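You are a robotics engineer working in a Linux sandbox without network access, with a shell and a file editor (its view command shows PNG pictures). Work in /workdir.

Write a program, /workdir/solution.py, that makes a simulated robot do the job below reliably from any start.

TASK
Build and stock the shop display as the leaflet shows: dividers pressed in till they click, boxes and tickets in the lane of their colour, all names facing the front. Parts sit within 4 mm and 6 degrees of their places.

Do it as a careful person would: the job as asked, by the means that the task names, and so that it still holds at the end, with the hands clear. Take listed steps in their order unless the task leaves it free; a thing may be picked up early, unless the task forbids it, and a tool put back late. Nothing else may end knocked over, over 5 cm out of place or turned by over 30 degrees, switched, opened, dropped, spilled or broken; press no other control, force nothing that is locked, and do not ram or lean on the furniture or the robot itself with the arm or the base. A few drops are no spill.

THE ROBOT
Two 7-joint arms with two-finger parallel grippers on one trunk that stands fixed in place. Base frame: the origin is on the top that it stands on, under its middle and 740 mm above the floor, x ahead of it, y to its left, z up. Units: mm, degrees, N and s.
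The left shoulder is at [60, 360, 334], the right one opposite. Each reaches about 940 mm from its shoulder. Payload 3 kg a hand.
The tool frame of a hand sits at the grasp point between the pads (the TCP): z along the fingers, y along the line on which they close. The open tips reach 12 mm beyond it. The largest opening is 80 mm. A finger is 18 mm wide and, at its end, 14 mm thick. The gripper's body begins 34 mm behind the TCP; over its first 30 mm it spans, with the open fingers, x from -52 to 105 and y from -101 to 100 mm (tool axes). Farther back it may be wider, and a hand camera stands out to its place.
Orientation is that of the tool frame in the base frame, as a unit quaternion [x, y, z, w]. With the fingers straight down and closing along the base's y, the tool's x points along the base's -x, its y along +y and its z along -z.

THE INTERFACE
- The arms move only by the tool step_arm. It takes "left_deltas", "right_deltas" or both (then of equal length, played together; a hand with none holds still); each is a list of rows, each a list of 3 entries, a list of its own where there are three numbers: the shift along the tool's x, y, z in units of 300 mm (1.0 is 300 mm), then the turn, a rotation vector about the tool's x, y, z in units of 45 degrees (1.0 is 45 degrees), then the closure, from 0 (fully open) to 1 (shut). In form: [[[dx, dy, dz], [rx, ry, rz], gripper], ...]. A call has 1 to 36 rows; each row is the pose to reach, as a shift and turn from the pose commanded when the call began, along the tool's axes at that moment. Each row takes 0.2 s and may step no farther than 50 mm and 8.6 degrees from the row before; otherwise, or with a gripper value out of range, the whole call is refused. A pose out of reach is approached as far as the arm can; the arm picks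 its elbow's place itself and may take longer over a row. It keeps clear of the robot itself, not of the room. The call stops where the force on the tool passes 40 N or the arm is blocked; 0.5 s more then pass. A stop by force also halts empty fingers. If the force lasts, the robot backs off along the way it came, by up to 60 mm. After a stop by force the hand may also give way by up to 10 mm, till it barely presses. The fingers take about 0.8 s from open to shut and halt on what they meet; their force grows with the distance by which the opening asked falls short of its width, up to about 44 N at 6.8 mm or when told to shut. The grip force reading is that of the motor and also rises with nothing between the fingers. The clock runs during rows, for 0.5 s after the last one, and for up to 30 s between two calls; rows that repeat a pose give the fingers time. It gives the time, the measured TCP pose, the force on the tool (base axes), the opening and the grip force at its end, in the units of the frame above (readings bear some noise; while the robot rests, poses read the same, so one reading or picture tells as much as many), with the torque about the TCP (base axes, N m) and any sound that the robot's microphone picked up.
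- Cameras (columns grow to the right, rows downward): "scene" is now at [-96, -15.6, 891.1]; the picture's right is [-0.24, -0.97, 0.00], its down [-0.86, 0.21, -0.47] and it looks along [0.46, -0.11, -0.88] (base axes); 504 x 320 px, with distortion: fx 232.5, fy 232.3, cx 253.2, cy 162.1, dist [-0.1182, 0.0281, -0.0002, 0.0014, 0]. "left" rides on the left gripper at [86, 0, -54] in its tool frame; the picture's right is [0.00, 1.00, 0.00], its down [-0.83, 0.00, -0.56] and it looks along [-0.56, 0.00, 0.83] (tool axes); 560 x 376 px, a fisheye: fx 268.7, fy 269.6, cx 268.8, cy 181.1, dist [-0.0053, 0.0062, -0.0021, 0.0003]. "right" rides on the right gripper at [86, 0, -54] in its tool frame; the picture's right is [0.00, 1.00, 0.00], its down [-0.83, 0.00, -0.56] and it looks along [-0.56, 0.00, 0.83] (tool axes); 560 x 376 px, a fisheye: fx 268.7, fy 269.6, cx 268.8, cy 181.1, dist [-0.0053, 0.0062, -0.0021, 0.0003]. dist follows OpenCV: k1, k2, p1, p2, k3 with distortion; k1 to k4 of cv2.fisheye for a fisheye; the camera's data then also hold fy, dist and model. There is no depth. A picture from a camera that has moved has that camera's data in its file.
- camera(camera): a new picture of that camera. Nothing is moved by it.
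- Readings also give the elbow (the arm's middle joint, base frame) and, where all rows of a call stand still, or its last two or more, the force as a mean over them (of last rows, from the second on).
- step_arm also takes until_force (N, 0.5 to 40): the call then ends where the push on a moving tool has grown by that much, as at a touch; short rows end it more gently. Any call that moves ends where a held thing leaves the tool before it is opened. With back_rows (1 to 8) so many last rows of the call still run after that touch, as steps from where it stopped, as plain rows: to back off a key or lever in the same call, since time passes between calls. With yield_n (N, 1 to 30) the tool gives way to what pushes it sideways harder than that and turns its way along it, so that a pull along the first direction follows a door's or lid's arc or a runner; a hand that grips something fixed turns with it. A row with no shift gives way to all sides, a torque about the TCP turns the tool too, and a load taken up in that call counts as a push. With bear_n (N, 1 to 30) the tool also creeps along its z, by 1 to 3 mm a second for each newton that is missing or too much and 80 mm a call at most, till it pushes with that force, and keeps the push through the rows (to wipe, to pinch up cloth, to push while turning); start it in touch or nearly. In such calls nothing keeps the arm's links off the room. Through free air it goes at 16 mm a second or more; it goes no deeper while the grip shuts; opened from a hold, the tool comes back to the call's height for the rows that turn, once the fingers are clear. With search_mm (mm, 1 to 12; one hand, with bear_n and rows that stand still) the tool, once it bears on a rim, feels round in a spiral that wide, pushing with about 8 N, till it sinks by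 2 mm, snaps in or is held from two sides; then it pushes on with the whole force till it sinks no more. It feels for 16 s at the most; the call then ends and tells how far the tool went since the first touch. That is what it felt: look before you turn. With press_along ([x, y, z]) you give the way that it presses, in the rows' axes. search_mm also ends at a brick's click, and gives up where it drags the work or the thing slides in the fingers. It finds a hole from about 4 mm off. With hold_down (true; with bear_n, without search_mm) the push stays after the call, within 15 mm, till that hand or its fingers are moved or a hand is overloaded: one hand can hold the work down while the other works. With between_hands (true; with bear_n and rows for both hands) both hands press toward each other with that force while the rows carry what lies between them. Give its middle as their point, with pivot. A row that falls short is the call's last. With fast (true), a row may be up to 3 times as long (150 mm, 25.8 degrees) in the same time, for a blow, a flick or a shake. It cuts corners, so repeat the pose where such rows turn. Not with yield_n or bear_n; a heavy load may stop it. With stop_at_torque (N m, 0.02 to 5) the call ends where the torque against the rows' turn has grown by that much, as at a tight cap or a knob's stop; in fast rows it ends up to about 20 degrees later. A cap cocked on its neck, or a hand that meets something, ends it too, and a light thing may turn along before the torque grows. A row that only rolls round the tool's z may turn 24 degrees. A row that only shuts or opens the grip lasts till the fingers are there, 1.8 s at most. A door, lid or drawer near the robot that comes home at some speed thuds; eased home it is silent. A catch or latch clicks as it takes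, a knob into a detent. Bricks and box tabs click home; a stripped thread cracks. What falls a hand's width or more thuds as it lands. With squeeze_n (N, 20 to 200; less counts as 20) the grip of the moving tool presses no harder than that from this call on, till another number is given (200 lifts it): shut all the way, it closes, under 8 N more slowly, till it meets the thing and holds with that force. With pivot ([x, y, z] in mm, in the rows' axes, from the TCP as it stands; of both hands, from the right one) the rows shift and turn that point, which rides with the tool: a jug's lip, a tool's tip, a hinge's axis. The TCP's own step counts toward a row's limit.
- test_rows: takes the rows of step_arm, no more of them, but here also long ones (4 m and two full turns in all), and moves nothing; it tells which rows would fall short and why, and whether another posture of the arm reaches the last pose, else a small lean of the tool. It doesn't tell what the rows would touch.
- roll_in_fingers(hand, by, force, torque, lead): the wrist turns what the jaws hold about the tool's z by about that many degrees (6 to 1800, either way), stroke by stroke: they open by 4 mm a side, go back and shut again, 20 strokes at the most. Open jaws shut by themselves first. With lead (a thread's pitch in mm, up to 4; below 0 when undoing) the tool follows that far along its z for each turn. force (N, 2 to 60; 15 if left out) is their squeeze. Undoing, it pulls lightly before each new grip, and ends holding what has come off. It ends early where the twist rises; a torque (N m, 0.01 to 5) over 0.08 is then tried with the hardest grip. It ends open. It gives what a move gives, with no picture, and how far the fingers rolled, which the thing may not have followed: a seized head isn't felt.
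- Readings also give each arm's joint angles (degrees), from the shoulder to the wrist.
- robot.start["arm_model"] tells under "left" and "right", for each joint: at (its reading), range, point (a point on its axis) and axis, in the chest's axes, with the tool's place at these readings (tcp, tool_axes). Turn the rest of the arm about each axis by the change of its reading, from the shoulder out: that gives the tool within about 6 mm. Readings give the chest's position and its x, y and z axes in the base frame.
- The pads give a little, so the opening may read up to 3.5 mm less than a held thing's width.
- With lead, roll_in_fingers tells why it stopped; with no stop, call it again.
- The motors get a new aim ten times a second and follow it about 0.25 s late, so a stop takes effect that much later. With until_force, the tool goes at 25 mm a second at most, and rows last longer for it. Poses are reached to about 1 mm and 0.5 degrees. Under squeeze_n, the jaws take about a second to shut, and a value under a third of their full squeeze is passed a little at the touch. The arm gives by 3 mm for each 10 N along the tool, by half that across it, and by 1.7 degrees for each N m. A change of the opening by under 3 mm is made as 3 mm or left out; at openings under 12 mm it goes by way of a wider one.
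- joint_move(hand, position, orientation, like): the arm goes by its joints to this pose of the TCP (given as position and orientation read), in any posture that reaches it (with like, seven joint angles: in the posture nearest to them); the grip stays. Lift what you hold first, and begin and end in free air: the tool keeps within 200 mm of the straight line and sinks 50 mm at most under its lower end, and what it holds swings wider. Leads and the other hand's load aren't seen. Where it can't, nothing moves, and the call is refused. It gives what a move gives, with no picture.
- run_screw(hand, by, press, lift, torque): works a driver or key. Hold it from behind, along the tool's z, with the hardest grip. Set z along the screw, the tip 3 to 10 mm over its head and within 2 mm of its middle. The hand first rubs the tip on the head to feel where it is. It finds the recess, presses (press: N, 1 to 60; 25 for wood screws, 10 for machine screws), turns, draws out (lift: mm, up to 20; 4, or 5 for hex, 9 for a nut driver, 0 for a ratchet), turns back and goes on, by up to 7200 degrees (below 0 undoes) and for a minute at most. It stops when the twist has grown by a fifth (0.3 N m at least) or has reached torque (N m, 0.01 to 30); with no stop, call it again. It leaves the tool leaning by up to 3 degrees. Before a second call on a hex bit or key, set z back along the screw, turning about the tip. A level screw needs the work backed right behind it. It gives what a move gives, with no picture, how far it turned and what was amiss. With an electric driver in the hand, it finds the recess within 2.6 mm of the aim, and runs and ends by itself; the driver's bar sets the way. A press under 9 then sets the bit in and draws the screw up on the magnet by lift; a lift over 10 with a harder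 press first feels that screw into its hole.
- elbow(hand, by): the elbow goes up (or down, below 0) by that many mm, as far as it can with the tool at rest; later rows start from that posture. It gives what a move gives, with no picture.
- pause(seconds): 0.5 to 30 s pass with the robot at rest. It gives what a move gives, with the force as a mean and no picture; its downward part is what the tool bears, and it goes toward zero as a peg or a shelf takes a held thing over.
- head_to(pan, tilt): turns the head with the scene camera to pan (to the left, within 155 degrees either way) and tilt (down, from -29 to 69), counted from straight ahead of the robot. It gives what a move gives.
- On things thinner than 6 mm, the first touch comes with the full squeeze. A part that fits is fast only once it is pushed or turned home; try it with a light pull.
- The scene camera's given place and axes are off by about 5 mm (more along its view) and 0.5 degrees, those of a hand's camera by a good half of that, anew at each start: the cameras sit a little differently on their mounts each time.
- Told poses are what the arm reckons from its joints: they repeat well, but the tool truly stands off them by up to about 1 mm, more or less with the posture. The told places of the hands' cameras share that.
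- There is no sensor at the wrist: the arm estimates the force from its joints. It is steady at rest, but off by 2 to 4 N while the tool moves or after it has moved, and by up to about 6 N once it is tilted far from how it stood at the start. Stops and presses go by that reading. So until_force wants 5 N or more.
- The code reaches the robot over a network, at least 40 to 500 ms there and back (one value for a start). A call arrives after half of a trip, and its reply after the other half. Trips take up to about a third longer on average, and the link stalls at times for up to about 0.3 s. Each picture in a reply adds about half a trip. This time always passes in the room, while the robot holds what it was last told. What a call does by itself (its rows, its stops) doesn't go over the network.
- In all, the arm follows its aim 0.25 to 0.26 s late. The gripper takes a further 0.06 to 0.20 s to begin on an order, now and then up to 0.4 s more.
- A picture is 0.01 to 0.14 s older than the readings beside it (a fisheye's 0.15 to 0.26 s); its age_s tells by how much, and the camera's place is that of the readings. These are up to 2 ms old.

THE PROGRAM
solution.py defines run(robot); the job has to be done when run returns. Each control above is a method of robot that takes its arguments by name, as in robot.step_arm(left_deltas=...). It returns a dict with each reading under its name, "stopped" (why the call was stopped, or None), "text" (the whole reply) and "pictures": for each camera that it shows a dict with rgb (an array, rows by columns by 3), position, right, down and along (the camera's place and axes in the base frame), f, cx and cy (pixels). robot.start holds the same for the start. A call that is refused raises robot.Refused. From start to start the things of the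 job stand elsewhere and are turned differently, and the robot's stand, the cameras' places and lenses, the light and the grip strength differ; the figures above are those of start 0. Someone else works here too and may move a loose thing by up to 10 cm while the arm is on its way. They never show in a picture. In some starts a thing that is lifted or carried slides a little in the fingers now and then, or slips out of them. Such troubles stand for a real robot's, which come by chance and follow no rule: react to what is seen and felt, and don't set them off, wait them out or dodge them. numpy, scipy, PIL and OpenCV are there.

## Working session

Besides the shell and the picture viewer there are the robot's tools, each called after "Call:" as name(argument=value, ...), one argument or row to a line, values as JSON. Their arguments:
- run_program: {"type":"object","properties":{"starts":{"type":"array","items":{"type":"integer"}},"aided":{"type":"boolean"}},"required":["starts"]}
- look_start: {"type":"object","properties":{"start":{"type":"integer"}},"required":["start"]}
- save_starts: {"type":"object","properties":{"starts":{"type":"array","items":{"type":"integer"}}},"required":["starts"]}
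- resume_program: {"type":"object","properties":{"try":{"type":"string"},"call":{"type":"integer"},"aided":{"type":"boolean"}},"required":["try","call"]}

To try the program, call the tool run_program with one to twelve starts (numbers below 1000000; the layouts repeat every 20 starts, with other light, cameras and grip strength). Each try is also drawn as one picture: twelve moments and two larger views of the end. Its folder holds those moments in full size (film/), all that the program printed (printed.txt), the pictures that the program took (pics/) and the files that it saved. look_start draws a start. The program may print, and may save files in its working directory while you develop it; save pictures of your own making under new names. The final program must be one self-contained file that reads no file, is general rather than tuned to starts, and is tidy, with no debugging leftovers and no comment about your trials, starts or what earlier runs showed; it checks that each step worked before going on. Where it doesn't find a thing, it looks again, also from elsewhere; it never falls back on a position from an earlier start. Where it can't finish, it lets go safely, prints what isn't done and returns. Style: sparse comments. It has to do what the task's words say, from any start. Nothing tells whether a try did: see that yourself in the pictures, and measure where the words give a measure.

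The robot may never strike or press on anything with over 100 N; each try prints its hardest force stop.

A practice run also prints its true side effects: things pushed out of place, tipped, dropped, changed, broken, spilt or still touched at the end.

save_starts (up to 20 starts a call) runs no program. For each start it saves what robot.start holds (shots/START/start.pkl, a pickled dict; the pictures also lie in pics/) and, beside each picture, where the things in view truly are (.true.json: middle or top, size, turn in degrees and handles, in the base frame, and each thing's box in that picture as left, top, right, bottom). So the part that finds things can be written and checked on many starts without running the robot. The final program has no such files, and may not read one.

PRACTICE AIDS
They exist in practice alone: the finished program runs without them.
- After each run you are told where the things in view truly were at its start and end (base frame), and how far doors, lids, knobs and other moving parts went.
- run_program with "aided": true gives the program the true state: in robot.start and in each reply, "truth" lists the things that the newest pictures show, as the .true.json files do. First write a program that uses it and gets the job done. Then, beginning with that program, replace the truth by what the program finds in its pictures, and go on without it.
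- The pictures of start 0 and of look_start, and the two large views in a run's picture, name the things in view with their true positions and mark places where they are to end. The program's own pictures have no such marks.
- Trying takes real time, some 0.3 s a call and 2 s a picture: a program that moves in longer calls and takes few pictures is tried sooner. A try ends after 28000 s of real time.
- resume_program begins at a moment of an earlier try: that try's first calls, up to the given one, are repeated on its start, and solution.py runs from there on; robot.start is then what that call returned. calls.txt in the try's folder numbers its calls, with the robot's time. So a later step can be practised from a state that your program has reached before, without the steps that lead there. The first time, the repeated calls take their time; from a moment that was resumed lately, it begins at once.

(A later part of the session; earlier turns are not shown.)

```bash
cd /workdir && cat src/b_vision.py
```

```text
class Thing:
    def __init__(self, kind, T, colour=None, shape=None):
        self.kind, self.shape, self.pose = kind, shape or SHAPES[kind], T
        self.colour = colour or kind
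        self.quality = self.seen = self.evidence = self.inside = self.plain = 0.0
        self.placed = self.handled = self.studied = False

    def at(self, T):
        return Thing(self.kind, T, self.colour, self.shape)

    @property
    def middle(self):
        return carry(self.pose, self.shape.middle)

    @property
    def upright(self):
        return self.pose[2, 2] > 0.985

    @property
    def flat(self):
        return np.abs(self.pose[2, :3]).max() > 0.9995

    @property
    def heights(self):
        z = carry(self.pose, self.shape.at)[:, 2]
        return z.min(), z.max()

    def distance(self, points):
        return self.shape.distance(carry(inv(self.pose), points))

    def sits_at(self, T, within):
        return (np.linalg.norm(self.middle - self.at(T).middle) < within
                and np.linalg.norm(rotvec(self.pose @ inv(T))) < 5)

    def __str__(self):
        return self.kind if self.colour == self.kind else f'{self.colour} {self.kind}'


# ---------------------------------------------------------------- pictures

def ramp(x, lo, hi):
    return np.clip((x - lo) / (hi - lo), 0, 1)


def sample(image, uv):
    flat = np.ascontiguousarray(uv, np.float32).reshape(-1, 2)
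    padded = np.resize(flat, (len(flat) // 1024 + 1, 1024, 2))
    out = cv2.remap(image, padded, None, cv2.INTER_LINEAR)
    return out.reshape(-1, *image.shape[2:])[:len(flat)].reshape(uv.shape[:-1] + image.shape[2:])


# The lanes' colours against grey: red over green and blue over green.
TINTS = {'teal': (-1, 0), 'orange': (0.6, -0.8), 'purple': (0.5, 0.85)}


class View:
    def __init__(self, picture, arm=None):
        self.arm, self.rgb = arm, picture['rgb']
        axes = np.array([picture['right'], picture['down'], picture['along']]).T
        self.told = pose(picture['position'], Rotation.from_matrix(axes).as_matrix())
        self.focal = np.array([picture['f'], picture['fy']])
        self.centre = np.array([picture['cx'], picture['cy']])
        self.dist, self.fisheye = picture['dist'], picture['model'] == 'fisheye'
        soft = cv2.GaussianBlur(self.rgb.astype(np.float32), (0, 0), 0.7)
        self.tone = np.log(soft + 40)
        r, g, b = np.log(soft + 4).transpose(2, 0, 1)
        self.hue = np.dstack([r - g, b - g, (r + g + b) / 3])
        self.open = np.pad(np.ones(np.subtract(r.shape, 10), np.float32), 5)
        self.maps = {}
        if arm:
            rows, columns = np.indices(r.shape)
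            palm = [block(-19, 20, y, y + 20, -64, -33) for y in range(-100, 100, 20)]
            self.open *= np.hypot(columns - self.centre[0], rows - self.centre[1]) < 280
            self.open *= 1 - self.cover(palm + fingers(arm.opening, 1.0), arm.tool, 2)

    def camera(self):
        return self.told @ self.arm.mount_error if self.arm else self.told

    def lens(self, p):
        k = self.dist
        r = np.hypot(p[..., 0], p[..., 1]) + 1e-9
        if self.fisheye:
            t = np.minimum(np.arctan2(r, p[..., 2]), 1.6)
            bent = t * np.polyval([k[3], k[2], k[1], k[0], 1], t * t)
        else:
            t = r / np.maximum(p[..., 2], 1)
            bent = t * np.polyval([k[4], k[1], k[0], 1], t * t)
        return p[..., :2] * (bent / r)[..., None] * self.focal + self.centre

    def project(self, points):
        return self.lens(carry(inv(self.camera()), points))

    def cover(self, prisms, T, grow):
        mask = np.zeros(self.open.shape, np.uint8)
        t = np.linspace(0, 1, 9)[:, None, None]
        for p in prisms:
            a, b = p.corners[np.array(p.edges)[:, :2].T]
            uv = self.project(carry(T, (a + t * (b - a)).reshape(-1, 3)))
            cv2.fillConvexPoly(mask, cv2.convexHull(np.round(uv).astype(np.int32)), 1)
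        return cv2.dilate(mask, np.ones((2 * grow + 1,) * 2, np.uint8))

    def shows(self, points, others):
        seen = sample(self.open, self.project(points)) > 0.99
        for thing in others:
            back = inv(thing.pose)
            seen &= ~thing.shape.hides(carry(back, self.camera()[:3, 3]), carry(back, points))
        return seen

    def wood(self):
        if self.arm and self.arm.wood is not None:
            return self.arm.wood
        return np.median(self.hue[self.open > 0, :2], 0) + (0.18, -0.3)

    def likeness(self, colour):
        """How much each pixel looks like that colour, judged against the board's wood."""
        if colour not in self.maps:
            u, v = (self.hue[..., :2] - self.wood()).transpose(2, 0, 1)
            light = self.hue[..., 2]
            if colour == 'wood':
                like = ramp(-np.hypot(u, v), -0.16, -0.1)
            elif colour == 'header':
                like = ramp(u, 0.3, 0.6) * ramp(v, 0.1, 0.25)
            elif colour == 'teal':
                like = ramp(-u, 0.42, 0.6)
            elif colour == 'orange':
                like = ramp(u - v, 0.25, 0.45) * ramp(-v, 0.05, 0.2)
            elif colour == 'purple':
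                like = ramp(v + 0.5 * u, 0.45, 0.62) * ramp(v - u, 0.25, 0.4)
            elif colour == 'panel':
                like = ramp(u + 0.4 * v, 0.02, 0.1) * ramp(v, 0.13, 0.22) * ramp(u - v, -0.5, -0.38)
            else:
                around = cv2.morphologyEx(light, cv2.MORPH_CLOSE, np.ones((35, 35), np.uint8))
                dull = ramp(-np.hypot(u + 0.15, v - 0.3), -0.5, -0.35)
                if colour == 'rail':
                    grey = ramp(-np.hypot(u + 0.2, v - 0.37), -0.16, -0.09) * ramp(u + v, 0.07, 0.13)
                    like = np.maximum(grey, ramp(around - light, 0.3, 0.7) * dull)
                else:
                    like = (ramp(v - 0.5 * u, 0.09, 0.18) * ramp(-np.abs(u + 0.45 * v), -0.13, -0.07)
                            * ramp(light - around, -0.9, -0.6) * dull)
            self.maps[colour] = like.astype(np.float32)
        return self.maps[colour]

    def ink(self, colour, uv, seen):
        """How far the print hides a part's own colour at these pixels."""
        if colour == 'panel':
            return sample(self.likeness('header'), uv)
        tint = sample(self.hue, uv)[:, :2] - self.wood() - (-0.2, 0.37)
        depth = tint @ unit(np.array(TINTS[colour]))
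        return 1 - ramp(depth / max(np.percentile(depth[seen], 85), 0.4), 0.25, 0.85)

    def votes(self, colour, others):
        """For or against a part of that colour at each pixel; neither where a known thing accounts for it."""
        like = np.maximum(self.likeness(colour), self.likeness('header') * (colour == 'panel'))
        like = cv2.morphologyEx(like, cv2.MORPH_CLOSE, np.ones((9, 9), np.uint8))
        pro, con = like * self.open, (1 - like) * self.open
        for thing in others:
            con *= 1 - self.cover(thing.shape.prisms, thing.pose, 1)
            if thing.kind == 'base':
                lanes = {c: self.cover(lane(y), thing.pose, 2) for c, y in LANES.items()}
                plate = self.cover(BASE.prisms, thing.pose, 2) > sum(lanes.values()) * (colour == 'divider')
                pro *= 1 - lanes.get(colour, plate | (self.cover([LABEL], thing.pose, 3) > 0))
            elif colour not in LANES or colour == thing.colour:
                pro *= 1 - self.cover(thing.shape.prisms, thing.pose, 2)
        return cv2.GaussianBlur(pro - con, (0, 0), 1.5)


class Edges:
    """The edges of a thing that a view should show, and the picture's profile across them."""

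    def __init__(self, view, thing, others, reach):
        shape, T = thing.shape, thing.pose
        eye = carry(inv(T), view.camera()[:3, 3])
        facing = ((eye - shape.at) * shape.faces).sum(-1) > 0
        clipped = thing.kind == 'ticket' and abs(T[2, 0]) < 0.3 and thing.heights[0] < BOARD + 5
        k = np.flatnonzero(facing.any(0) & (carry(T, shape.at)[:, 2] > (BOARD + 13 if clipped else -np.inf)))
        k = k[view.shows(carry(T, shape.at[k]), [thing] + others)]
        self.view, self.at = view, shape.at[k]
        self.outline = (shape.convex & ~facing.all(0))[k]
        self.uv = view.project(carry(T, self.at))
        along = view.project(carry(T, self.at + shape.along[k])) - self.uv
        self.length = np.linalg.norm(along, axis=1)
        along = unit(along)
        out = view.project(carry(T, self.at + 0.3 * shape.faces[:, k].sum(0))) - self.uv
        self.normal = along[:, ::-1] * (-1, 1)
        self.normal *= np.where((self.normal * out).sum(1) < 0, -1, 1)[:, None]
        self.steps = np.arange(-reach, reach + 0.1, 0.5)
        self.across = self.uv[:, None] + self.steps[:, None] * self.normal[:, None]
        strip = sum(sample(view.tone, self.across + s * along[:, None]) for s in (-1.5, 0, 1.5)) / 3
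        self.strength = np.linalg.norm(np.gradient(strip, 0.5, axis=1), axis=2) * sample(view.open, self.across)

    def response(self, colour):
        response = self.strength / (self.strength + 0.08)
        if colour != 'base':
            like = self.view.likeness(colour)
            step = 1.5 * self.normal[:, None]
            leaving = sample(like, self.across - step) - sample(like, self.across + step)
            response = response + 0.7 * self.outline[:, None] * leaving
        return response

    def nearest(self, within):
        """The offset of the strongest edge nearby, and its weight."""
        s = self.strength
        peak = (s[:, 1:-1] >= s[:, 2:]) & (s[:, 1:-1] > s[:, :-2])
        score = peak * s[:, 1:-1] * np.exp(-0.5 * (self.steps[1:-1] / (0.6 * within)) ** 2)
        j, i = score.argmax(1) + 1, np.arange(len(s))
        a, b, c = s[i, j - 1], s[i, j], s[i, j + 1]
        offset = self.steps[j] + np.clip(0.25 * (a - c) / (a - 2 * b + c - 1e-9), -0.5, 0.5)
        return offset, peak.any(1) * ramp(b, 0.02, 0.12) * np.minimum(self.length, 1)

    def rates(self, T, moves, camera=False):
        """Pixels that each edge shifts by, for each small move of the thing or the camera."""
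        back = inv(self.view.camera())
        return np.array([((self.view.lens(carry(inv(M) @ back @ T if camera else back @ T @ M, self.at))
                           - self.uv) * self.normal).sum(1) for M in moves]).T


def best_offset(rates, response):
    rng = np.random.default_rng(0)
    best, rows = np.zeros((1, rates.shape[1])), np.arange(len(rates))
    for scale, blur in ((1.0, 4.0), (0.4, 2.5), (0.15, 1.2), (0.06, 0.7)):
        x = np.r_[best, best[rng.integers(len(best), size=1000)] + scale * rng.normal(size=(1000, best.shape[1]))]
        column = np.clip(np.round(2 * x @ rates.T).astype(int) + response.shape[1] // 2, 0, response.shape[1] - 1)
        score = gaussian_filter1d(response, blur, axis=1)[rows, column].mean(1) - 0.003 * (x ** 2).sum(1)
        best = x[np.argsort(-score)[:12]]
    return best[0]


def fit(thing, views, others, freedom, searches=1, calibrate=None):
    """Moves a copy of the thing onto the edges in the views. Each row of freedom is a likely twist."""
    freedom = np.diag(freedom) if np.ndim(freedom) == 1 else freedom
    thing = thing.at(thing.pose)
    moves = [twist(0.1 * row) for row in freedom]
    mounting = np.diag([3, 3, 3, 0.4, 0.4, 0.4])
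    drift = np.zeros(len(moves) + (6 if calibrate else 0))
    for within in [None] * searches + [2.5, 1.8, 1.3, 1.3]:
        edges = [Edges(view, thing, others, 3 if within else 28) for view in views]
        edges = [e for e in edges if len(e.at)]
        if sum(len(e.at) for e in edges) < 12:
            return thing
        rates = 10 * np.concatenate([e.rates(thing.pose, moves) for e in edges])
        if calibrate:
            rates = np.c_[rates, 10 * np.concatenate(
                [e.rates(thing.pose, [twist(0.1 * row) for row in mounting], True) for e in edges])]
        if within:
            offset, weight = np.concatenate([e.nearest(within) for e in edges], axis=1)
            x = np.zeros(len(drift))
            for _ in range(6):
                w = weight / (1 + ((offset - rates @ x) / (0.5 * within)) ** 2) ** 2
                x = np.linalg.solve(rates.T @ (rates * w[:, None]) + np.eye(len(x)), rates.T @ (w * offset) - drift)
        else:
            every = len(rates) // 700 + 1
            x = best_offset(rates[::every], np.concatenate([e.response(thing.colour) for e in edges])[::every])
        drift += x
        thing.pose = thing.pose @ twist(x[:len(moves)] @ freedom)
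        if calibrate:
            calibrate.mount_error = calibrate.mount_error @ twist(x[len(moves):] @ mounting)
    length = np.concatenate([np.minimum(e.length, 1) for e in edges])
    outline = length * np.concatenate([e.outline for e in edges])
    miss = offset - rates @ x
    # Each view may be off by a pixel or so as a whole.
    for e, k in zip(edges, np.split(np.arange(len(miss)), np.cumsum([len(e.at) for e in edges]))):
        pull = e.normal.T * weight[k] / (1 + miss[k] ** 2 / 2)
        miss[k] -= e.normal @ np.linalg.solve(pull @ e.normal + 2 * np.eye(2), pull @ miss[k]) * (len(edges) > 1)
    hit = (np.abs(miss) < 1.0) * ramp(weight / (length + 1e-9), 0, 0.3)
    thing.seen = outline.sum()
    thing.quality = hit @ outline / (thing.seen + 5)
    thing.evidence = (hit - 0.4) @ length
    if thing.kind != 'base':
        inside = np.concatenate([sample(e.view.likeness(thing.colour), e.uv - 2 * e.normal) for e in edges])
        thing.inside = inside @ outline / (thing.seen + 1e-9)
        thing.quality *= ramp(thing.inside, 0, 0.45)
    return thing


def standing(kind, colour, views, others, lo, hi, count):
    """Upright poses on the board where the views agree on the thing's colour, and not around it."""
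    shape, cell = SHAPES[kind], 2.0
    levels = shape.hi[2] * np.array([0.3, 0.6, 0.9])
    xs, ys = (np.arange(lo[k], hi[k], cell) for k in (0, 1))
    points = grid(xs, ys, BOARD + levels)
    votes, counts = 0, 0
    for view in views:
        free = view.open.copy()
        for thing in others:
            free *= 1 - view.cover(thing.shape.prisms, thing.pose, 1)
        both = sample(np.dstack([free * (2 * view.likeness(colour) - 1), free]), view.project(points))
        votes, counts = votes + both[:, 0], counts + both[:, 1]
    votes = (votes / (counts + 0.7)).reshape(len(xs), len(ys), -1).astype(np.float32)
    rest = pose(-shape.middle * (1, 1, 0))
    half = int(np.linalg.norm((shape.hi - shape.lo)[:2]) / 2 / cell) + 6
    span = cell * np.arange(-half, half + 1)
    gap = shape.distance(carry(inv(rest), grid(span, span, levels))).reshape(len(span), len(span), -1)
    inner, rim = ramp(-gap, -1, 0.5), (gap > 4) & (gap < 10)
    kernel = (inner / inner.sum() - 0.6 * rim / rim.sum()).astype(np.float32)
    yaws = np.arange(0, 360 if kind == 'divider' else 180, 180 // (half + 4))
    scores = []
    for yaw in yaws:
        turned = cv2.warpAffine(kernel, cv2.getRotationMatrix2D((half, half), int(yaw), 1), kernel.shape[:2])
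        turned = turned.reshape(kernel.shape)
        scores.append(sum(cv2.filter2D(votes[..., k], -1, turned[..., k], borderType=cv2.BORDER_REPLICATE)
                          for k in range(len(levels))))
    best, turn = np.max(scores, 0), yaws[np.argmax(scores, 0)]
    found = []
    while len(found) < count and best.max() > 0.28:
        i, j = np.unravel_index(best.argmax(), best.shape)
        found.append(Thing(kind, pose((xs[i], ys[j], BOARD), rot(Z * turn[i, j])) @ rest, colour))
        cv2.circle(best, (int(j), int(i)), 10, -1, -1)
    return found


def skin(shape, step):
    """Points on the faces of a shape's bounds, with normals as long as the area that each stands for."""
    size = shape.hi - shape.lo
    points, normals = [], []
    for (k, axis), sign in product(enumerate((X, Y, Z)), (-1, 1)):
        cells = np.where(axis, 1, np.ceil(size / step))
        at = shape.lo + (grid(*map(np.arange, cells)) + 0.5) * size / cells
        at = at[shape.distance(at) < 3] + sign * axis * size / 2
        points += list(at - shape.middle)
        normals += [sign * axis * size.prod() / size[k] / cells.prod()] * len(at)
    return np.array(points), np.array(normals)


def tumbled(kind, colour, views, others, furniture, lo, hi, count):
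    """Poses, any way up, in which the thing's outline covers most of its colour and little else."""
    shape, rng = SHAPES[kind], np.random.default_rng(0)
    at, normals = skin(shape, np.sqrt((shape.hi - shape.lo) @ np.roll(shape.hi - shape.lo, 1) / 45))
    maps = [view.votes(colour, others) for view in views]

    def score(turns, middles):
        R = turns.as_matrix().transpose(0, 2, 1)
        middles[:, 2] = np.maximum(middles[:, 2], -(at @ R)[..., 2].min(1))
        points = at @ R + middles[:, None]
        return sum((np.maximum((unit(view.camera()[:3, 3] - points) * (normals @ R)).sum(-1), 0)
                    * sample(votes, view.project(points))).sum(1) for view, votes in zip(views, maps))

    seeds = grid(np.arange(lo[0], hi[0], 5), np.arange(lo[1], hi[1], 5), np.arange(3, 100, 7))
    agreed = np.mean([sample(cv2.blur(votes, (9, 9)), view.project(seeds)) for view, votes in zip(views, maps)], 0)
    remote = seeds[:, 2] + np.linalg.norm(seeds[:, :2] - (lo + hi)[:2] / 2, axis=1)
    seeds, agreed = seeds[agreed > 0.2], (agreed / (1 + remote / 400))[agreed > 0.2]
    agreed[np.any([thing.distance(seeds) < 0 for thing in others + furniture], 0)] = 0
    found = []
    while len(found) < count and agreed.max(initial=0) > 0.12:
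        seed = seeds[agreed.argmax()]
        turns = Rotation.from_quat(rng.normal(size=(3000, 4)))
        turns = Rotation.concatenate([turns[:1500], Rotation.from_rotvec(rng.uniform(0, 7, (1500, 1)) * Z)
                                      * Rotation.create_group('O')[rng.integers(24, size=1500)]])
        middles = seed + rng.normal(size=(3000, 3)) * (0.35 * shape.radius, 0.35 * shape.radius, 5)
        for keep, scale in ((80, 1), (50, 0.8), (30, 0.6), (20, 0.4), (10, 0.25), (5, 0.15)):
            best = np.resize(np.argsort(-score(turns, middles))[:keep], 1000)
            noise = scale * rng.normal(size=(2, 1000, 3)) * (np.arange(1000) >= keep)[:, None]
            turns = Rotation.from_rotvec(8 / shape.radius * noise[0]) * turns[best]
            middles = middles[best] + 5 * noise[1]
        k = score(turns, middles).argmax()
        found.append(Thing(kind, pose(middles[k], turns[k].as_matrix()) @ pose(-shape.middle), colour))
        agreed[(found[-1].distance(seeds) < 10) | (np.linalg.norm(seeds - seed, axis=1) < 25)] = 0
    return found


STANDING = {'box': [4, 4, 0.7, 0.5, 0.5, 8], 'ticket': [3, 3, 0.5, 0.3, 0.5, 6], 'divider': [4, 3, 0.7, 2, 0.3, 3],
            'rail': [3, 5, 0.7, 0.3, 1, 2], 'panel': [4, 5, 0.7, 0.3, 3, 2]}
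# What is printed on the parts: how much of each patch is inked, and where it lies.
PRINT = {'box': [(1.0, block(-14, -12, -19.5, 19.5, 23.8, 50.2)), (0.35, block(-14, -12, -18, 18, 57, 63.5)),
                 (0.9, block(12, 14, -18.5, 18.5, 4.5, 27)), (0.15, block(12, 14, -19, 19, 33, 66)),
                 (0.35, block(-2.2, 2.2, -19, 19, 71, 73))]
         + [(0.8, block(-14, -12, y - 2.5, y + 2.5, 11.4, 16.4)) for y in (-13.8, -4.6, 4.6, 13.8)],
         'ticket': [(1.0, block(-2, -1, -16, 16, 21, 34.5)), (0.3, block(-2, -1, -14, 14, 13.5, 19))],
         'panel': [(1.0, block(-3, -1, -91, 91, 112, 152))]}


def twists_about(point, axes, sizes):
    """Shifts along and turns about three axes through a point."""
    rows = np.diag(np.asarray(sizes, float)).reshape(6, 2, 3) @ axes.T
    rows[:, 0] -= np.cross(np.radians(rows[:, 1]), point)
    return rows.reshape(6, 6)


def looseness(thing):
    """The twists by which a thing at rest may be off its supposed pose."""
    if thing.upright:
        return np.diag(STANDING[thing.kind])
    sizes = [4, 4, 0.7, 0.5, 0.5, 5] if thing.flat else [4, 4, 3, 4, 4, 5]
    return twists_about(thing.shape.middle, thing.pose[:3, :3].T, sizes)


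def flips(thing):
    return [thing.pose @ twist(np.r_[0, 0, 0, v], thing.shape.middle) for v in (0 * Z, 180 * X, 180 * Z, 180 * Y)]


def laid_flat(thing, broad=False):
    """The thing as it would rest on its lowest face, or on a broad one, on the board or the table."""
    axes = thing.pose[:3, :3].T[[np.argmin(thing.shape.hi - thing.shape.lo)] if broad else ...]
    up = max(np.r_[axes, -axes], key=lambda axis: axis[2])
    thing = thing.at(twist(np.r_[0, 0, 0, unit(np.cross(up, Z)) * angle(up, Z)], thing.middle) @ thing.pose)
    low = thing.heights[0]
    return thing.at(shifted(thing.pose, Z * (BOARD * (low > BOARD / 2) - low)))


def read_print(thing, views, others):
    """Turns a symmetric thing the way its print shows; also tells how plain that is, from 0 to 1."""
    shape, step = thing.shape, thing.shape.radius / 40
    at, normals = skin(shape, step)
    inner = ((np.abs(at) < shape.hi - shape.middle - 2) | (normals != 0)).all(1)
    at, normals = carry(thing.pose, at[inner] + shape.middle), unit(normals[inner]) @ thing.pose[:3, :3].T
    weight, ink = 1e-9, 0
    for view in views:
        sight = view.camera()[:3, 3] - at
        w = (ramp((unit(sight) * normals).sum(1), 0.15, 0.6) * ramp(step / np.linalg.norm(sight, axis=1), 0.001, 0.006)
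             * view.shows(at, others) * (at[:, 2] > BOARD + 13 * thing.upright))
        if w.any():
            weight, ink = weight + w, ink + w * view.ink(thing.colour, view.project(at), w > 0)
    poses = flips(thing)
    if thing.kind == 'ticket':
        poses += flips(thing.at(thing.pose @ twist(np.r_[0, 0, 0, 90 * X], shape.middle)))
    prints = np.array([sum(level * (Shape([patch]).distance(carry(inv(T), at)) < 0) for level, patch in PRINT[thing.kind])
                       for T in poses])
    misfit = (np.minimum(weight, 1) * (prints - ink / weight) ** 2).sum(1) - 25 * np.array([T[2, 2] for T in poses])
    best = misfit.argmin()
    difference = (np.minimum(weight, 1) * (prints - prints[best]) ** 2).sum(1)
    rivals = [k for k, T in enumerate(poses) if k != best and (T[2, 2] > 0.9 or poses[best][2, 2] < 0.9)]
    thing.pose = poses[best]
    return ((misfit - misfit[best]) / (difference + 60))[rivals].min()


def settle(guess, views, others):
    """Fits a thing from a rough pose, whichever way round; plain tells how sure that is."""
    kind, handled = guess.kind, guess.handled
    if guess.upright and abs(guess.pose[2, 3] - BOARD) < 7:
        guess = laid_flat(guess)
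    ways = [guess.pose] if kind in PRINT else flips(guess)[::2 if guess.upright else 1]
    fits = [fit(Thing(kind, T, guess.colour), views, others, looseness(guess), 2) for T in ways]
    if kind == 'rail' and guess.upright:
        framed = (fit(Thing(kind, T, shape=FRAMED_RAIL), views, others, looseness(guess), 2) for T in ways)
        fits = [b if b.evidence > a.evidence and abs(skew(b.pose, others[0].pose)) < 2 else a
                for a, b in zip(fits, framed)]
    best, *rest = sorted(fits, key=lambda t: -t.evidence)
    if kind == 'ticket' and guess.upright and handled:
        leaning = max((fit(best.at(best.pose @ twist(np.r_[0, 0, 0, lean * Y], 25 * Z)), views, others, looseness(best))
                       for lean in (8, -8)), key=lambda t: t.evidence)
        best = leaning if leaning.evidence > 1.15 * best.evidence else best
    flat = laid_flat(best)
    on_edge = kind == 'ticket' and np.abs(best.pose[2, 1:3]).max() > 0.96
    if (not guess.upright and np.linalg.norm(flat.middle - best.middle) < 5
            and (on_edge or np.abs(best.pose[2, :3]).max() > 0.99)):
        flat = fit(flat, views, others, looseness(flat) / 2)
        best = flat if on_edge or flat.evidence > 0.85 * best.evidence else best
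    if rest:
        best.plain = 1 - rest[0].evidence / max(best.evidence, 1)
    return best


def sift(found, others, furniture, count):
    """The best fits that are clear of each other and of known things, and no pictures on the leaflet."""
    kept = []
    for thing in sorted(found, key=lambda t: -t.quality - 0.12 * t.upright):
        core = carry(thing.pose, (thing.shape.at + thing.shape.middle) / 2)
        if (thing.quality > (0.4 if thing.kind == 'ticket' and thing.upright else 0.5)
                and all((other.distance(core) < 0).mean() < 0.05 for other in others + kept)
                and all(np.median(other.distance(core)) > 9 for other in furniture)):
            kept.append(thing)
    return kept[:count]


def detect(kind, colour, views, others, furniture, lo, hi, count):
    found = [settle(guess, views, others) for guess in standing(kind, colour, views, others, lo, hi, count + 3)]
    sure = [thing for thing in sift(found, others, furniture, count) if thing.quality > 0.75]
    if len(sure) < count:
        found += [settle(guess, views, others + sure)
                  for guess in tumbled(kind, colour, views, others + sure, furniture, lo, hi, count - len(sure) + 3)]
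    return sift(found, others, furniture, count)


def spot_base(view):
    """The base's rough pose, from its three coloured lanes."""
    places = grid(np.arange(150, 600, 4), np.arange(-350, 350, 4), [BOARD])
    best = (0.6, None)
    for yaw in range(-45, 46, 5):
        R = rot(Z * yaw)
        shares = []
        for colour, lane in LANES.items():
            tops = np.array([(x, lane + y, 21 if x < -6 else 44) for x in (-35, -20, 5, 20, 35) for y in (-18, 0, 18)])
            shares.append(sample(view.likeness(colour), view.project(places[:, None] + tops @ R.T)).mean(1))
        score = np.mean(shares, 0) * (np.min(shares, 0) > 0.4) - abs(yaw) / 1000
        if score.max() > best[0]:
            best = score.max(), pose(places[score > score.max() - 0.03].mean(0), R)
    return best[1]
```

```bash
cd /workdir && cat src/d_plan.py
```

```text
# ---------------------------------------------------------------- planning

class Grip:
    """A way to hold a part: the tool's pose in the part's frame, and the width between the pads.

    The part is let go `drop` above its seat; the fingers go `sink` deeper than planned, down to the table.
    """

    def __init__(self, point, closing, approach, width, cost, drop=0.0, sink=0.0):
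        self.pose = pose(point, np.c_[np.cross(closing, approach), closing, approach])
        self.width, self.cost, self.drop, self.sink = width, cost, drop, sink


def grips(axis, width, points, tilts, cost=0.0, lead=0.0, back=0.0):
    """Grips that close along an axis, best first. A lead toward the camera brings a long part's end into view."""
    return [Grip(point + lead * np.cross(flip * axis, -Z) + back * rot(axis * tilt) @ Z, flip * axis,
                 rot(axis * tilt) @ -Z, width, cost + 0.5 * i + 0.3 * j)
            for i, point in enumerate(points) for j, tilt in enumerate(tilts) for flip in (1, -1)]


def pinches(axis, width, points, approach):
    """Grips across the edges of a flat part; the points lie in the face that it rests on."""
    return [Grip(point - 14 * approach, flip * axis, approach, width, ROUGH + 0.3 * i, sink=2.3)
            for i, point in enumerate(np.array(points, float)) for flip in (1, -1)]


def body_room(shape, grip):
    body = Shape(hand(0).prisms[:len(BODY)])
    return body.distance(carry(inv(grip.pose), shape.at)).min()


@lru_cache(None)
def hands_room(first, second):
    """The room between two hands that share a part, as they come, shut and go."""
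    return min(hand(a.width + gap).distance(carry(inv(a.pose) @ backed(b.pose, back), hand(b.width + gap).at)).min()
               for a, b in ((first, second), (second, first)) for gap, back in ((0, 0), (16, 0), (16, 25), (16, 50)))


# A grip that costs this much only serves to bring a part to where it can be taken better.
ROUGH = 6
TILTS = (0, 15, -15, 30, -30, 45, -45, 60, -60)
ROUND = (90, -90, 68, -68, 112, -112, 45, -45, 135, -135, 158, -158)
RAIL_POINTS = (54, -54, 68, -68, 42, -42, 14, -14, 0)
GRIPS = {
    'divider': (grips(Y, 4, [(24, 0, 53)], (30, 20, 40, 10, 50, 0, -15, -30))
                + grips(Y, 4, [(-27, 0, 30), (-27, 0, 10)], ROUND, ROUGH)
                + [g for s in (1, -1) for x, width in ((-27, 48), (-10, 54), (-50.5, 25))
                   for g in pinches(Z, width, [(x, 2 * s, width / 2)], s * Y)]),
    'rail': (grips(X, 4, [(0, 0, 36.5)], TILTS[:5], lead=9) + grips(X, 4, [(0, 0, 33)], TILTS[:7], 2)
             + grips(X, 4, [(0, 54, 33), (0, -54, 33), (0, 75, 33), (0, -75, 33)], TILTS[:7], ROUGH)
             + pinches(Z, 34, [(2, y, 17) for y in RAIL_POINTS], X)
             + pinches(rot(19.3 * Y) @ Z, 36, [(-7.6, y, 18.4) for y in RAIL_POINTS], rot(19.3 * Y) @ -X)),
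    'panel': grips(X, 4, [(0, 0, 145)], TILTS[:5], lead=10),
    'box': (grips(X, 26, [(0, 0, 63)], TILTS) + grips(Y, 46, [(0, 0, 63)], TILTS, 1.5)
            + [g for axis, width in ((X, 26), (Y, 46))
               for g in grips(axis, width, [(0, 0, 22), (0, 0, 12), (0, 0, 34)], ROUND, ROUGH, back=5)]),
    'ticket': (grips(Y, 40, [(0, 0, 34)], TILTS + (52, -52), ROUGH)
               + grips(Y, 40, [(0, 0, 8)], ROUND, ROUGH + 2, back=7)
               + [g for s in (1, -1) for g in pinches(Y, 40, [(1.5 * s, 0, 19), (1.5 * s, 0, 11)], s * X)
                  + pinches(Z, 38, [(1.5 * s, 0, 19)], s * X)])}
# In its pocket a ticket leaves room for the fingertips only at its top: it drops the last bit.
GRIPS['ticket'] += [Grip((x, 0, 32) + 12 * rot(Y * tilt) @ Z, flip * Y, rot(Y * tilt) @ -Z, 40, cost - flip, 7.5)
                    for x, tilt, cost in ((-1.5, -14, 1.5), (-1.5, -20, 1.7), (-1.5, -30, 2), (-3.5, -8, 2.5))
                    for flip in (1, -1)]
GRIPS = {kind: [g for g in some if body_room(SHAPES[kind], g) > 0] for kind, some in GRIPS.items()}
HOVER = {'divider': 50, 'rail': 45, 'panel': 75, 'box': 62, 'ticket': 36}


@dataclass(eq=False)
class Move:
    """One hand's share of a carry: how it holds the thing, from where and to where."""
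    arm: Arm
    thing: Thing
    grip: Grip
    opening: float
    cost: float
    start: np.ndarray = None
    target: np.ndarray = None
    final: bool = False
    handed: bool = False


class Bench:
    """What is known about the table."""

    def __init__(self, arms):
        self.base, self.things, self.holders, self.furniture, self.barred = None, [], [], [], []
        self.fixed = [Thing('pole', np.eye(4))] + [
            Thing('column', pose(arm.shoulder * (1, 1, 0), rot(X * 90))) for arm in arms]
        self.phantoms, self.touched = [], set()
        self.cells = grid(np.arange(-160, 161, 4.0), np.arange(-440, 441, 4.0), [0])
        self.bare = np.zeros(len(self.cells))

    def lay_out(self, T):
        self.base, self.furniture = Thing('base', T), [Thing('furniture', T), Thing('board', T)]

    def move_base(self, change):
        for thing in [self.base] + [t for t in self.things if t.placed]:
            thing.pose = change @ thing.pose

    def others(self, *things):
        return [t for t in [self.base] + self.things if t not in things]

    def loose(self, kind, colour):
        return [t for t in self.things if (t.kind, t.colour) == (kind, colour) and not t.placed]

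    def missing(self, kind, colour):
        return KIT[kind, colour] - sum((t.kind, t.colour) == (kind, colour) for t in self.things)

    def note_bare(self, view):
        uv = view.project(carry(self.base.pose, self.cells))
        self.bare = np.maximum(self.bare, sample(cv2.erode(view.likeness('wood') * view.open, None), uv))

    def note_holder(self, thing):
        """A thin part that is found standing square on the board stands in a holder."""
        kind, base = thing.kind + ' holder', self.base.pose
        if (kind in SHAPES and not thing.handled and thing.upright and thing.pose[2, 3] < BOARD + 4
                and abs(skew(thing.pose, base)) < 10):
            if thing.kind == 'ticket':
                thing.pose = twist(np.r_[0, 0, 0, -skew(thing.pose, base) * Z], thing.middle) @ thing.pose
            place = pose(at_height(thing.pose, BOARD)[:3, 3], base[:3, :3])
            known = [h for h in self.holders if np.linalg.norm(h.pose - place) < 30 or h.kind == kind == 'panel holder']
            if not known:
                self.holders.append(Thing(kind, place))
            elif thing.kind != 'panel':
                known[0].pose = place

    def room(self, shape, T, without=()):
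        """The distance from a shape at T to everything else, up to 25 mm."""
        points, back = carry(T, shape.at), inv(T)
        room = min(25, points[:, 2].min() + 1)
        for thing in self.fixed + self.furniture + self.barred + self.holders + self.others(*without):
            if thing.shape.distance(carry(inv(thing.pose) @ T, shape.middle)) > shape.radius + 25:
                continue
            for body, at in ((thing.shape, carry(inv(thing.pose), points)),
                             (shape, carry(back @ thing.pose, thing.shape.at))):
                near = at[((at > body.lo - 25) & (at < body.hi + 25)).all(1)]
                if len(near):
                    room = min(room, body.distance(near).min())
        return room

    def hand_room(self, thing, tool, opening):
        """The room for a hand that comes down on the thing."""
        room = 25
        for height in (0, 20, 50, 90):
            room = min(room, self.room(hand(opening), raised(tool, height), [thing]))
            if room < 0:
                break
        return room

    def paths(self, arm, start, goal, opening, load=None, hold=None):
        """Ways up, across at the lowest safe height, and down. Where it is tight, the hand turns in the open."""
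        def room(T):
            free = self.room(hand(round(opening / 4) * 4 + 4), T, [load])
            return min(free, self.room(load.shape, T @ inv(hold), [load])) if load else free

        def clear(poses, margin, ease):
            return all(room(T) > (min(margin, ends) if np.linalg.norm(places - T[:2, 3], axis=1).min() < ease else margin)
                       for A, B in pairwise(poses) for T in arm.line(A, B, 25))

        low, high = sorted((start[2, 3], goal[2, 3]))
        ends, places = min(room(start), room(goal)) - 1.5, np.array([start[:2, 3], goal[:2, 3]])
        over, under = np.arange(high, max(high, 340) + 1, 15), np.arange(low, high - 20, 20)
        detours = [[pose((self.base.middle[0] + 40, y, 0), T[:3, :3]) for T, y in zip((start, goal), ys)]
                   for ys in ((), [places[:, 1].mean()] * 2, places[:, 1])]
        # A load may slide down in the fingers, so it first gets more room below.
        tiers = [(12, 0, 18)] * bool(load) + [(12, 0, 0), (4, 0, 0), (4, 80, 0)]
        for (margin, ease, sag), via, heights in product(tiers, detours, (over, under)):
            for height in heights:
                corners = [at_height(T, height) for T in (start, *via, goal)]
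                across = [arm.outward(T) for T in corners[:1] + [
                    T for A, B in pairwise(corners) for T in arm.line(A, B, 70, 30)]]
                if (all(clear([shifted(T, -Z * dip) for T in across], margin, ease) for dip in {0, sag})
                        and clear([start, across[0]], margin, np.inf) and clear([across[-1], goal], margin, np.inf)):
                    yield across[:1] + across + across[-1:] + [goal, goal]
                    break

    def vantage(self, arm, target, yaw, down, distance):
        """A pose from which the hand's camera sees the target, as near to the wished one as can be."""
        changes = grid([0, 20, -20, 45, -45, 90, -90], [0, 10, -10, 20, -20], [0, 40, 80, -30])
        screens = [t for t in self.things if t.kind == 'panel' and t.distance(target) > 10]
        for turn, dip, back in sorted(changes, key=lambda c: np.abs(c) @ (1, 1.5, 0.5)):
            T = aimed(target, yaw + turn, down + dip, distance + back)
            sight = np.linspace(target, (T @ MOUNT)[:3, 3], 60)
            if (arm.reaches(T) and arm.stretch(T) > 228 and self.room(hand(80), T) > 15
                    and (distance > 200 or all(t.distance(sight).min() > 3 for t in screens))):
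                return T
        return None

    def spots(self, thing, near, margin):
        """Bare places on the board for a thing to stand in, nearest first."""
        taken = self.cells[self.bare < 0.5]
        places = [pose((x, y, 0), rot(Z * yaw))
                  for x, y, yaw in grid(range(-100, 101, 25), range(-330, 331, 30), range(0, 360, 30))]
        for T in sorted(places, key=lambda T: np.linalg.norm(carry(self.base.pose, T[:3, 3]) - near)):
            if not (np.abs(carry(inv(T), taken)[:, :2]) < thing.shape.hi[:2] + margin).all(1).any():
                T = self.base.pose @ T
                if all(self.room(thing.shape, shifted(T, Z * z), [thing]) > 8 for z in (10, 45, 80, 115)):
                    yield T

    def stands(self, thing):
        """Where the thing can stand upright to be taken anew, nearest first."""
        if thing.kind in ('box', 'rail'):
            return self.spots(thing, thing.middle, 12)
        free = [h.pose for h in self.holders if h.kind == thing.kind + ' holder'
                and all(np.linalg.norm((t.pose - h.pose)[:3, 3]) > 15 for t in self.others(thing))]
        return [T @ pose(R=rot(Z * yaw)) for T in sorted(free, key=lambda T: np.linalg.norm(T[:3, 3] - thing.middle))
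                for yaw in (0, 180)]


class Planner:
    """A plan is a list of moves. Between two of them the thing changes hands, or stands somewhere for a new grip."""

    def __init__(self, bench, arms):
        self.bench, self.arms = bench, arms
        self.doubts = Counter()

    def effort(self, arm, grip, T):
        return grip.cost / 2 + self.doubts[arm, grip] + arm.strain(T @ grip.pose)

    def takes(self, arm, thing, grip, start):
        """The move with which the arm can take the thing from the start, if it can."""
        tool = start @ grip.pose
        if abs(tool[2, 1]) < 0.75 and arm.reaches(tool) and arm.reaches(arm.outward(raised(tool, 50))):
            room, opening = max((min(self.bench.hand_room(thing, tool, grip.width + 2 * gap), gap - 2),
                                 grip.width + 2 * gap) for gap in (10, 5))
            if room > 1.5:
                cost = self.effort(arm, grip, start) - 0.5 * room + 3 * abs(tool[2, 1])
                return Move(arm, thing, grip, opening, cost, start=start)
        return None

    def leaves(self, arm, thing, grip, goal, final):
        """The move with which the arm can leave the thing at the goal, if it can."""
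        target = shifted(goal, Z * grip.drop * final)
        tool = target @ grip.pose
        blind = thing.kind == 'ticket' and thing.plain < 0.25 and grip.pose[0, 0] > 0
        fitting = (grip.cost < ROUGH and not blind if final else not grip.sink) and self.doubts[arm, grip] < 2
        if fitting and arm.reaches(tool) and arm.reaches(raised(tool, HOVER[thing.kind])):
            room = self.bench.hand_room(thing, tool, grip.width + 10)
            if room > (0.8 if final else 3):
                cost = self.effort(arm, grip, goal) - 0.4 * min(room, 5)
                return Move(arm, thing, grip, grip.width + 16, cost, target=target, final=final)
        return None

    def beginnings(self, thing, start, rough):
        moves = (self.takes(arm, thing, grip, start) for arm in self.arms for grip in GRIPS[thing.kind]
                 if (rough or grip.cost < ROUGH) and self.doubts[arm, grip] < 2)
        return list(filter(None, moves))

    def endings(self, thing, goal, final):
        moves = (self.leaves(arm, thing, grip, goal, final) for arm in self.arms for grip in GRIPS[thing.kind])
        return list(filter(None, moves))

    def direct(self, beginnings, goal, final):
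        """Plans in which one hand carries the thing to the goal, best first."""
        pairs = ((a, self.leaves(a.arm, a.thing, a.grip, goal, final)) for a in beginnings)
        moves = [replace(a, target=b.target, final=final, cost=a.cost + b.cost) for a, b in pairs if b]
        return ([move] for move in sorted(moves, key=lambda move: move.cost))

    def passing(self, beginnings, goal, final):
        """Plans in which one hand takes the thing and gives it to the other, best first."""
        endings = self.endings(beginnings[0].thing, goal, final) if beginnings else []
        pairs = [(a, b) for a, b in product(beginnings, endings)
                 if a.arm is not b.arm and 55 < angle(a.grip.pose[:3, 2], b.grip.pose[:3, 2]) < 125]
        for a, b in sorted(pairs, key=lambda pair: pair[0].cost + pair[1].cost):
            if hands_room(a.grip, b.grip) > 3.5:
                for T in islice(self.meetings(a.thing, {a.arm: a.grip, b.arm: b.grip}), 2):
                    yield [replace(a, target=T, handed=True), replace(b, start=T)]

    def meetings(self, thing, holds):
        """Poses in the air in which both hands can hold the thing, each leaning to its own side."""
        left, right = (holds[arm].pose for arm in self.arms)
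        up, across = -unit(left[:3, 2] + right[:3, 2]), unit(right[:3, 2] - left[:3, 2])
        turned = pose(R=np.array([np.cross(across, up), across, up])) @ pose(-(left + right)[:3, 3] / 2)
        middle = self.bench.base.middle[1]
        sides = sorted((190, 0, -190), key=lambda y: abs(middle + y - thing.middle[1]))
        for z, y, yaw in grid([130, 180, 230, 280], sides, [0, 30, -30]):
            T = pose((390, middle + y, z), rot(Z * yaw)) @ turned
            tools = [(arm, backed(T @ grip.pose, back)) for arm, grip in holds.items() for back in (0, 70)]
            if (all(arm.reaches(tool) and arm.roll(tool) < 130 for arm, tool in tools)
                    and all(self.bench.room(hand(64), tool, [thing]) > 20 for _, tool in tools)
                    and self.bench.room(thing.shape, T, [thing]) > 20):
                yield T

    def routes(self, thing, start, goal, way, stops):
        """Plans that begin in that way and stand the thing down so many times before the goal."""
        beginnings = self.beginnings(thing, start, stops > 0 or way != self.direct)
        if not stops:
            yield from way(beginnings, goal, True)
            return
        for stand in islice(self.bench.stands(thing), 60 if beginnings else 0):
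            firsts = list(islice(way(beginnings, stand, False), 2))
            for rest in islice(self.routes(thing, stand, goal, self.direct, stops - 1), 2 if firsts else 0):
                yield from (first + rest for first in firsts)

    def by_sliding(self, thing, *route):
        """Slides of the panel along its holder that make room for such a route, best first."""
        moves = []
        for panel in self.bench.loose('panel', 'panel'):
            start, beginnings = panel.pose, self.beginnings(panel, panel.pose, False)
            holder = next((h.pose for h in self.bench.holders if h.kind == 'panel holder'), start)
            for shift in (0, 50, -50, 75, -75, 100, -100, 115, 130):
                target = shifted(start, holder[:3, 1] * (shift - (start - holder)[:3, 3] @ holder[:3, 1]))
                if np.linalg.norm(target - start) < 20 or self.bench.room(PANEL, shifted(target, Z * 20), [panel]) < 3:
                    continue
                panel.pose = target
                after = next(self.routes(thing, thing.pose, *route), None)
                panel.pose = start
                for move, in islice(self.direct(beginnings, target, False), 2 if after else 0):
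                    moves.append(replace(move, cost=sum(m.cost for m in after) + abs(shift) / 200))
        return ([move] for move in sorted(moves, key=lambda move: move.cost))

    def by_dragging(self, thing, goal):
        """Drags under the shut fingertips that leave the thing lying where it can be taken better, best first."""
        bench, options = self.bench, []
        for bearing, length in grid(range(0, 360, 20), (30, 65, 100)):
            way = rot(Z * bearing) @ X * length
            if all(bench.room(thing.shape, shifted(thing.pose, way * t + 4 * Z), [thing]) > 2
                   for t in np.linspace(0.15, 1, 8)):
                beginnings = self.beginnings(thing, laid_flat(thing.at(shifted(thing.pose, way)), True).pose, True)
                options.append((length / 50 - len(beginnings) - 20 * any(self.passing(beginnings, goal, True)), way))
        top = np.r_[thing.middle[:2], thing.heights[1]]
        for _, way in sorted(options, key=lambda option: option[0]):
            for tilt, arm, yaw in product((0, 25, -25), self.arms, range(0, 360, 30)):
                R = hand_turn(yaw, tilt)
                tools = [pose(top + t * way - fingertip(R, -Z), R) for t in (0, 0.5, 1)]
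                if all(arm.reaches(T) and bench.hand_room(thing, T, 0) > 1.5 for T in tools):
                    point, closing, approach = (inv(thing.pose) @ tools[0])[:3, [3, 1, 2]].T
                    yield [Move(arm, thing, Grip(point, closing, approach, 0, 0), 20, 0, thing.pose,
                                shifted(thing.pose, way))]

    def plans(self, things, goal):
        """Ways to bring one of the things to the goal, the simplest first."""
        kind = things[0].kind
        for way, stops in product((self.direct, self.passing), range(3 if kind == 'ticket' else 2)):
            for thing in things:
                yield from islice(self.routes(thing, thing.pose, goal, way, stops), 16)
            if kind != 'panel':
                yield from self.by_sliding(things[0], goal, way, stops)
        for thing in things:
            if not thing.upright:
                yield from islice(self.by_dragging(thing, goal), 40)
```

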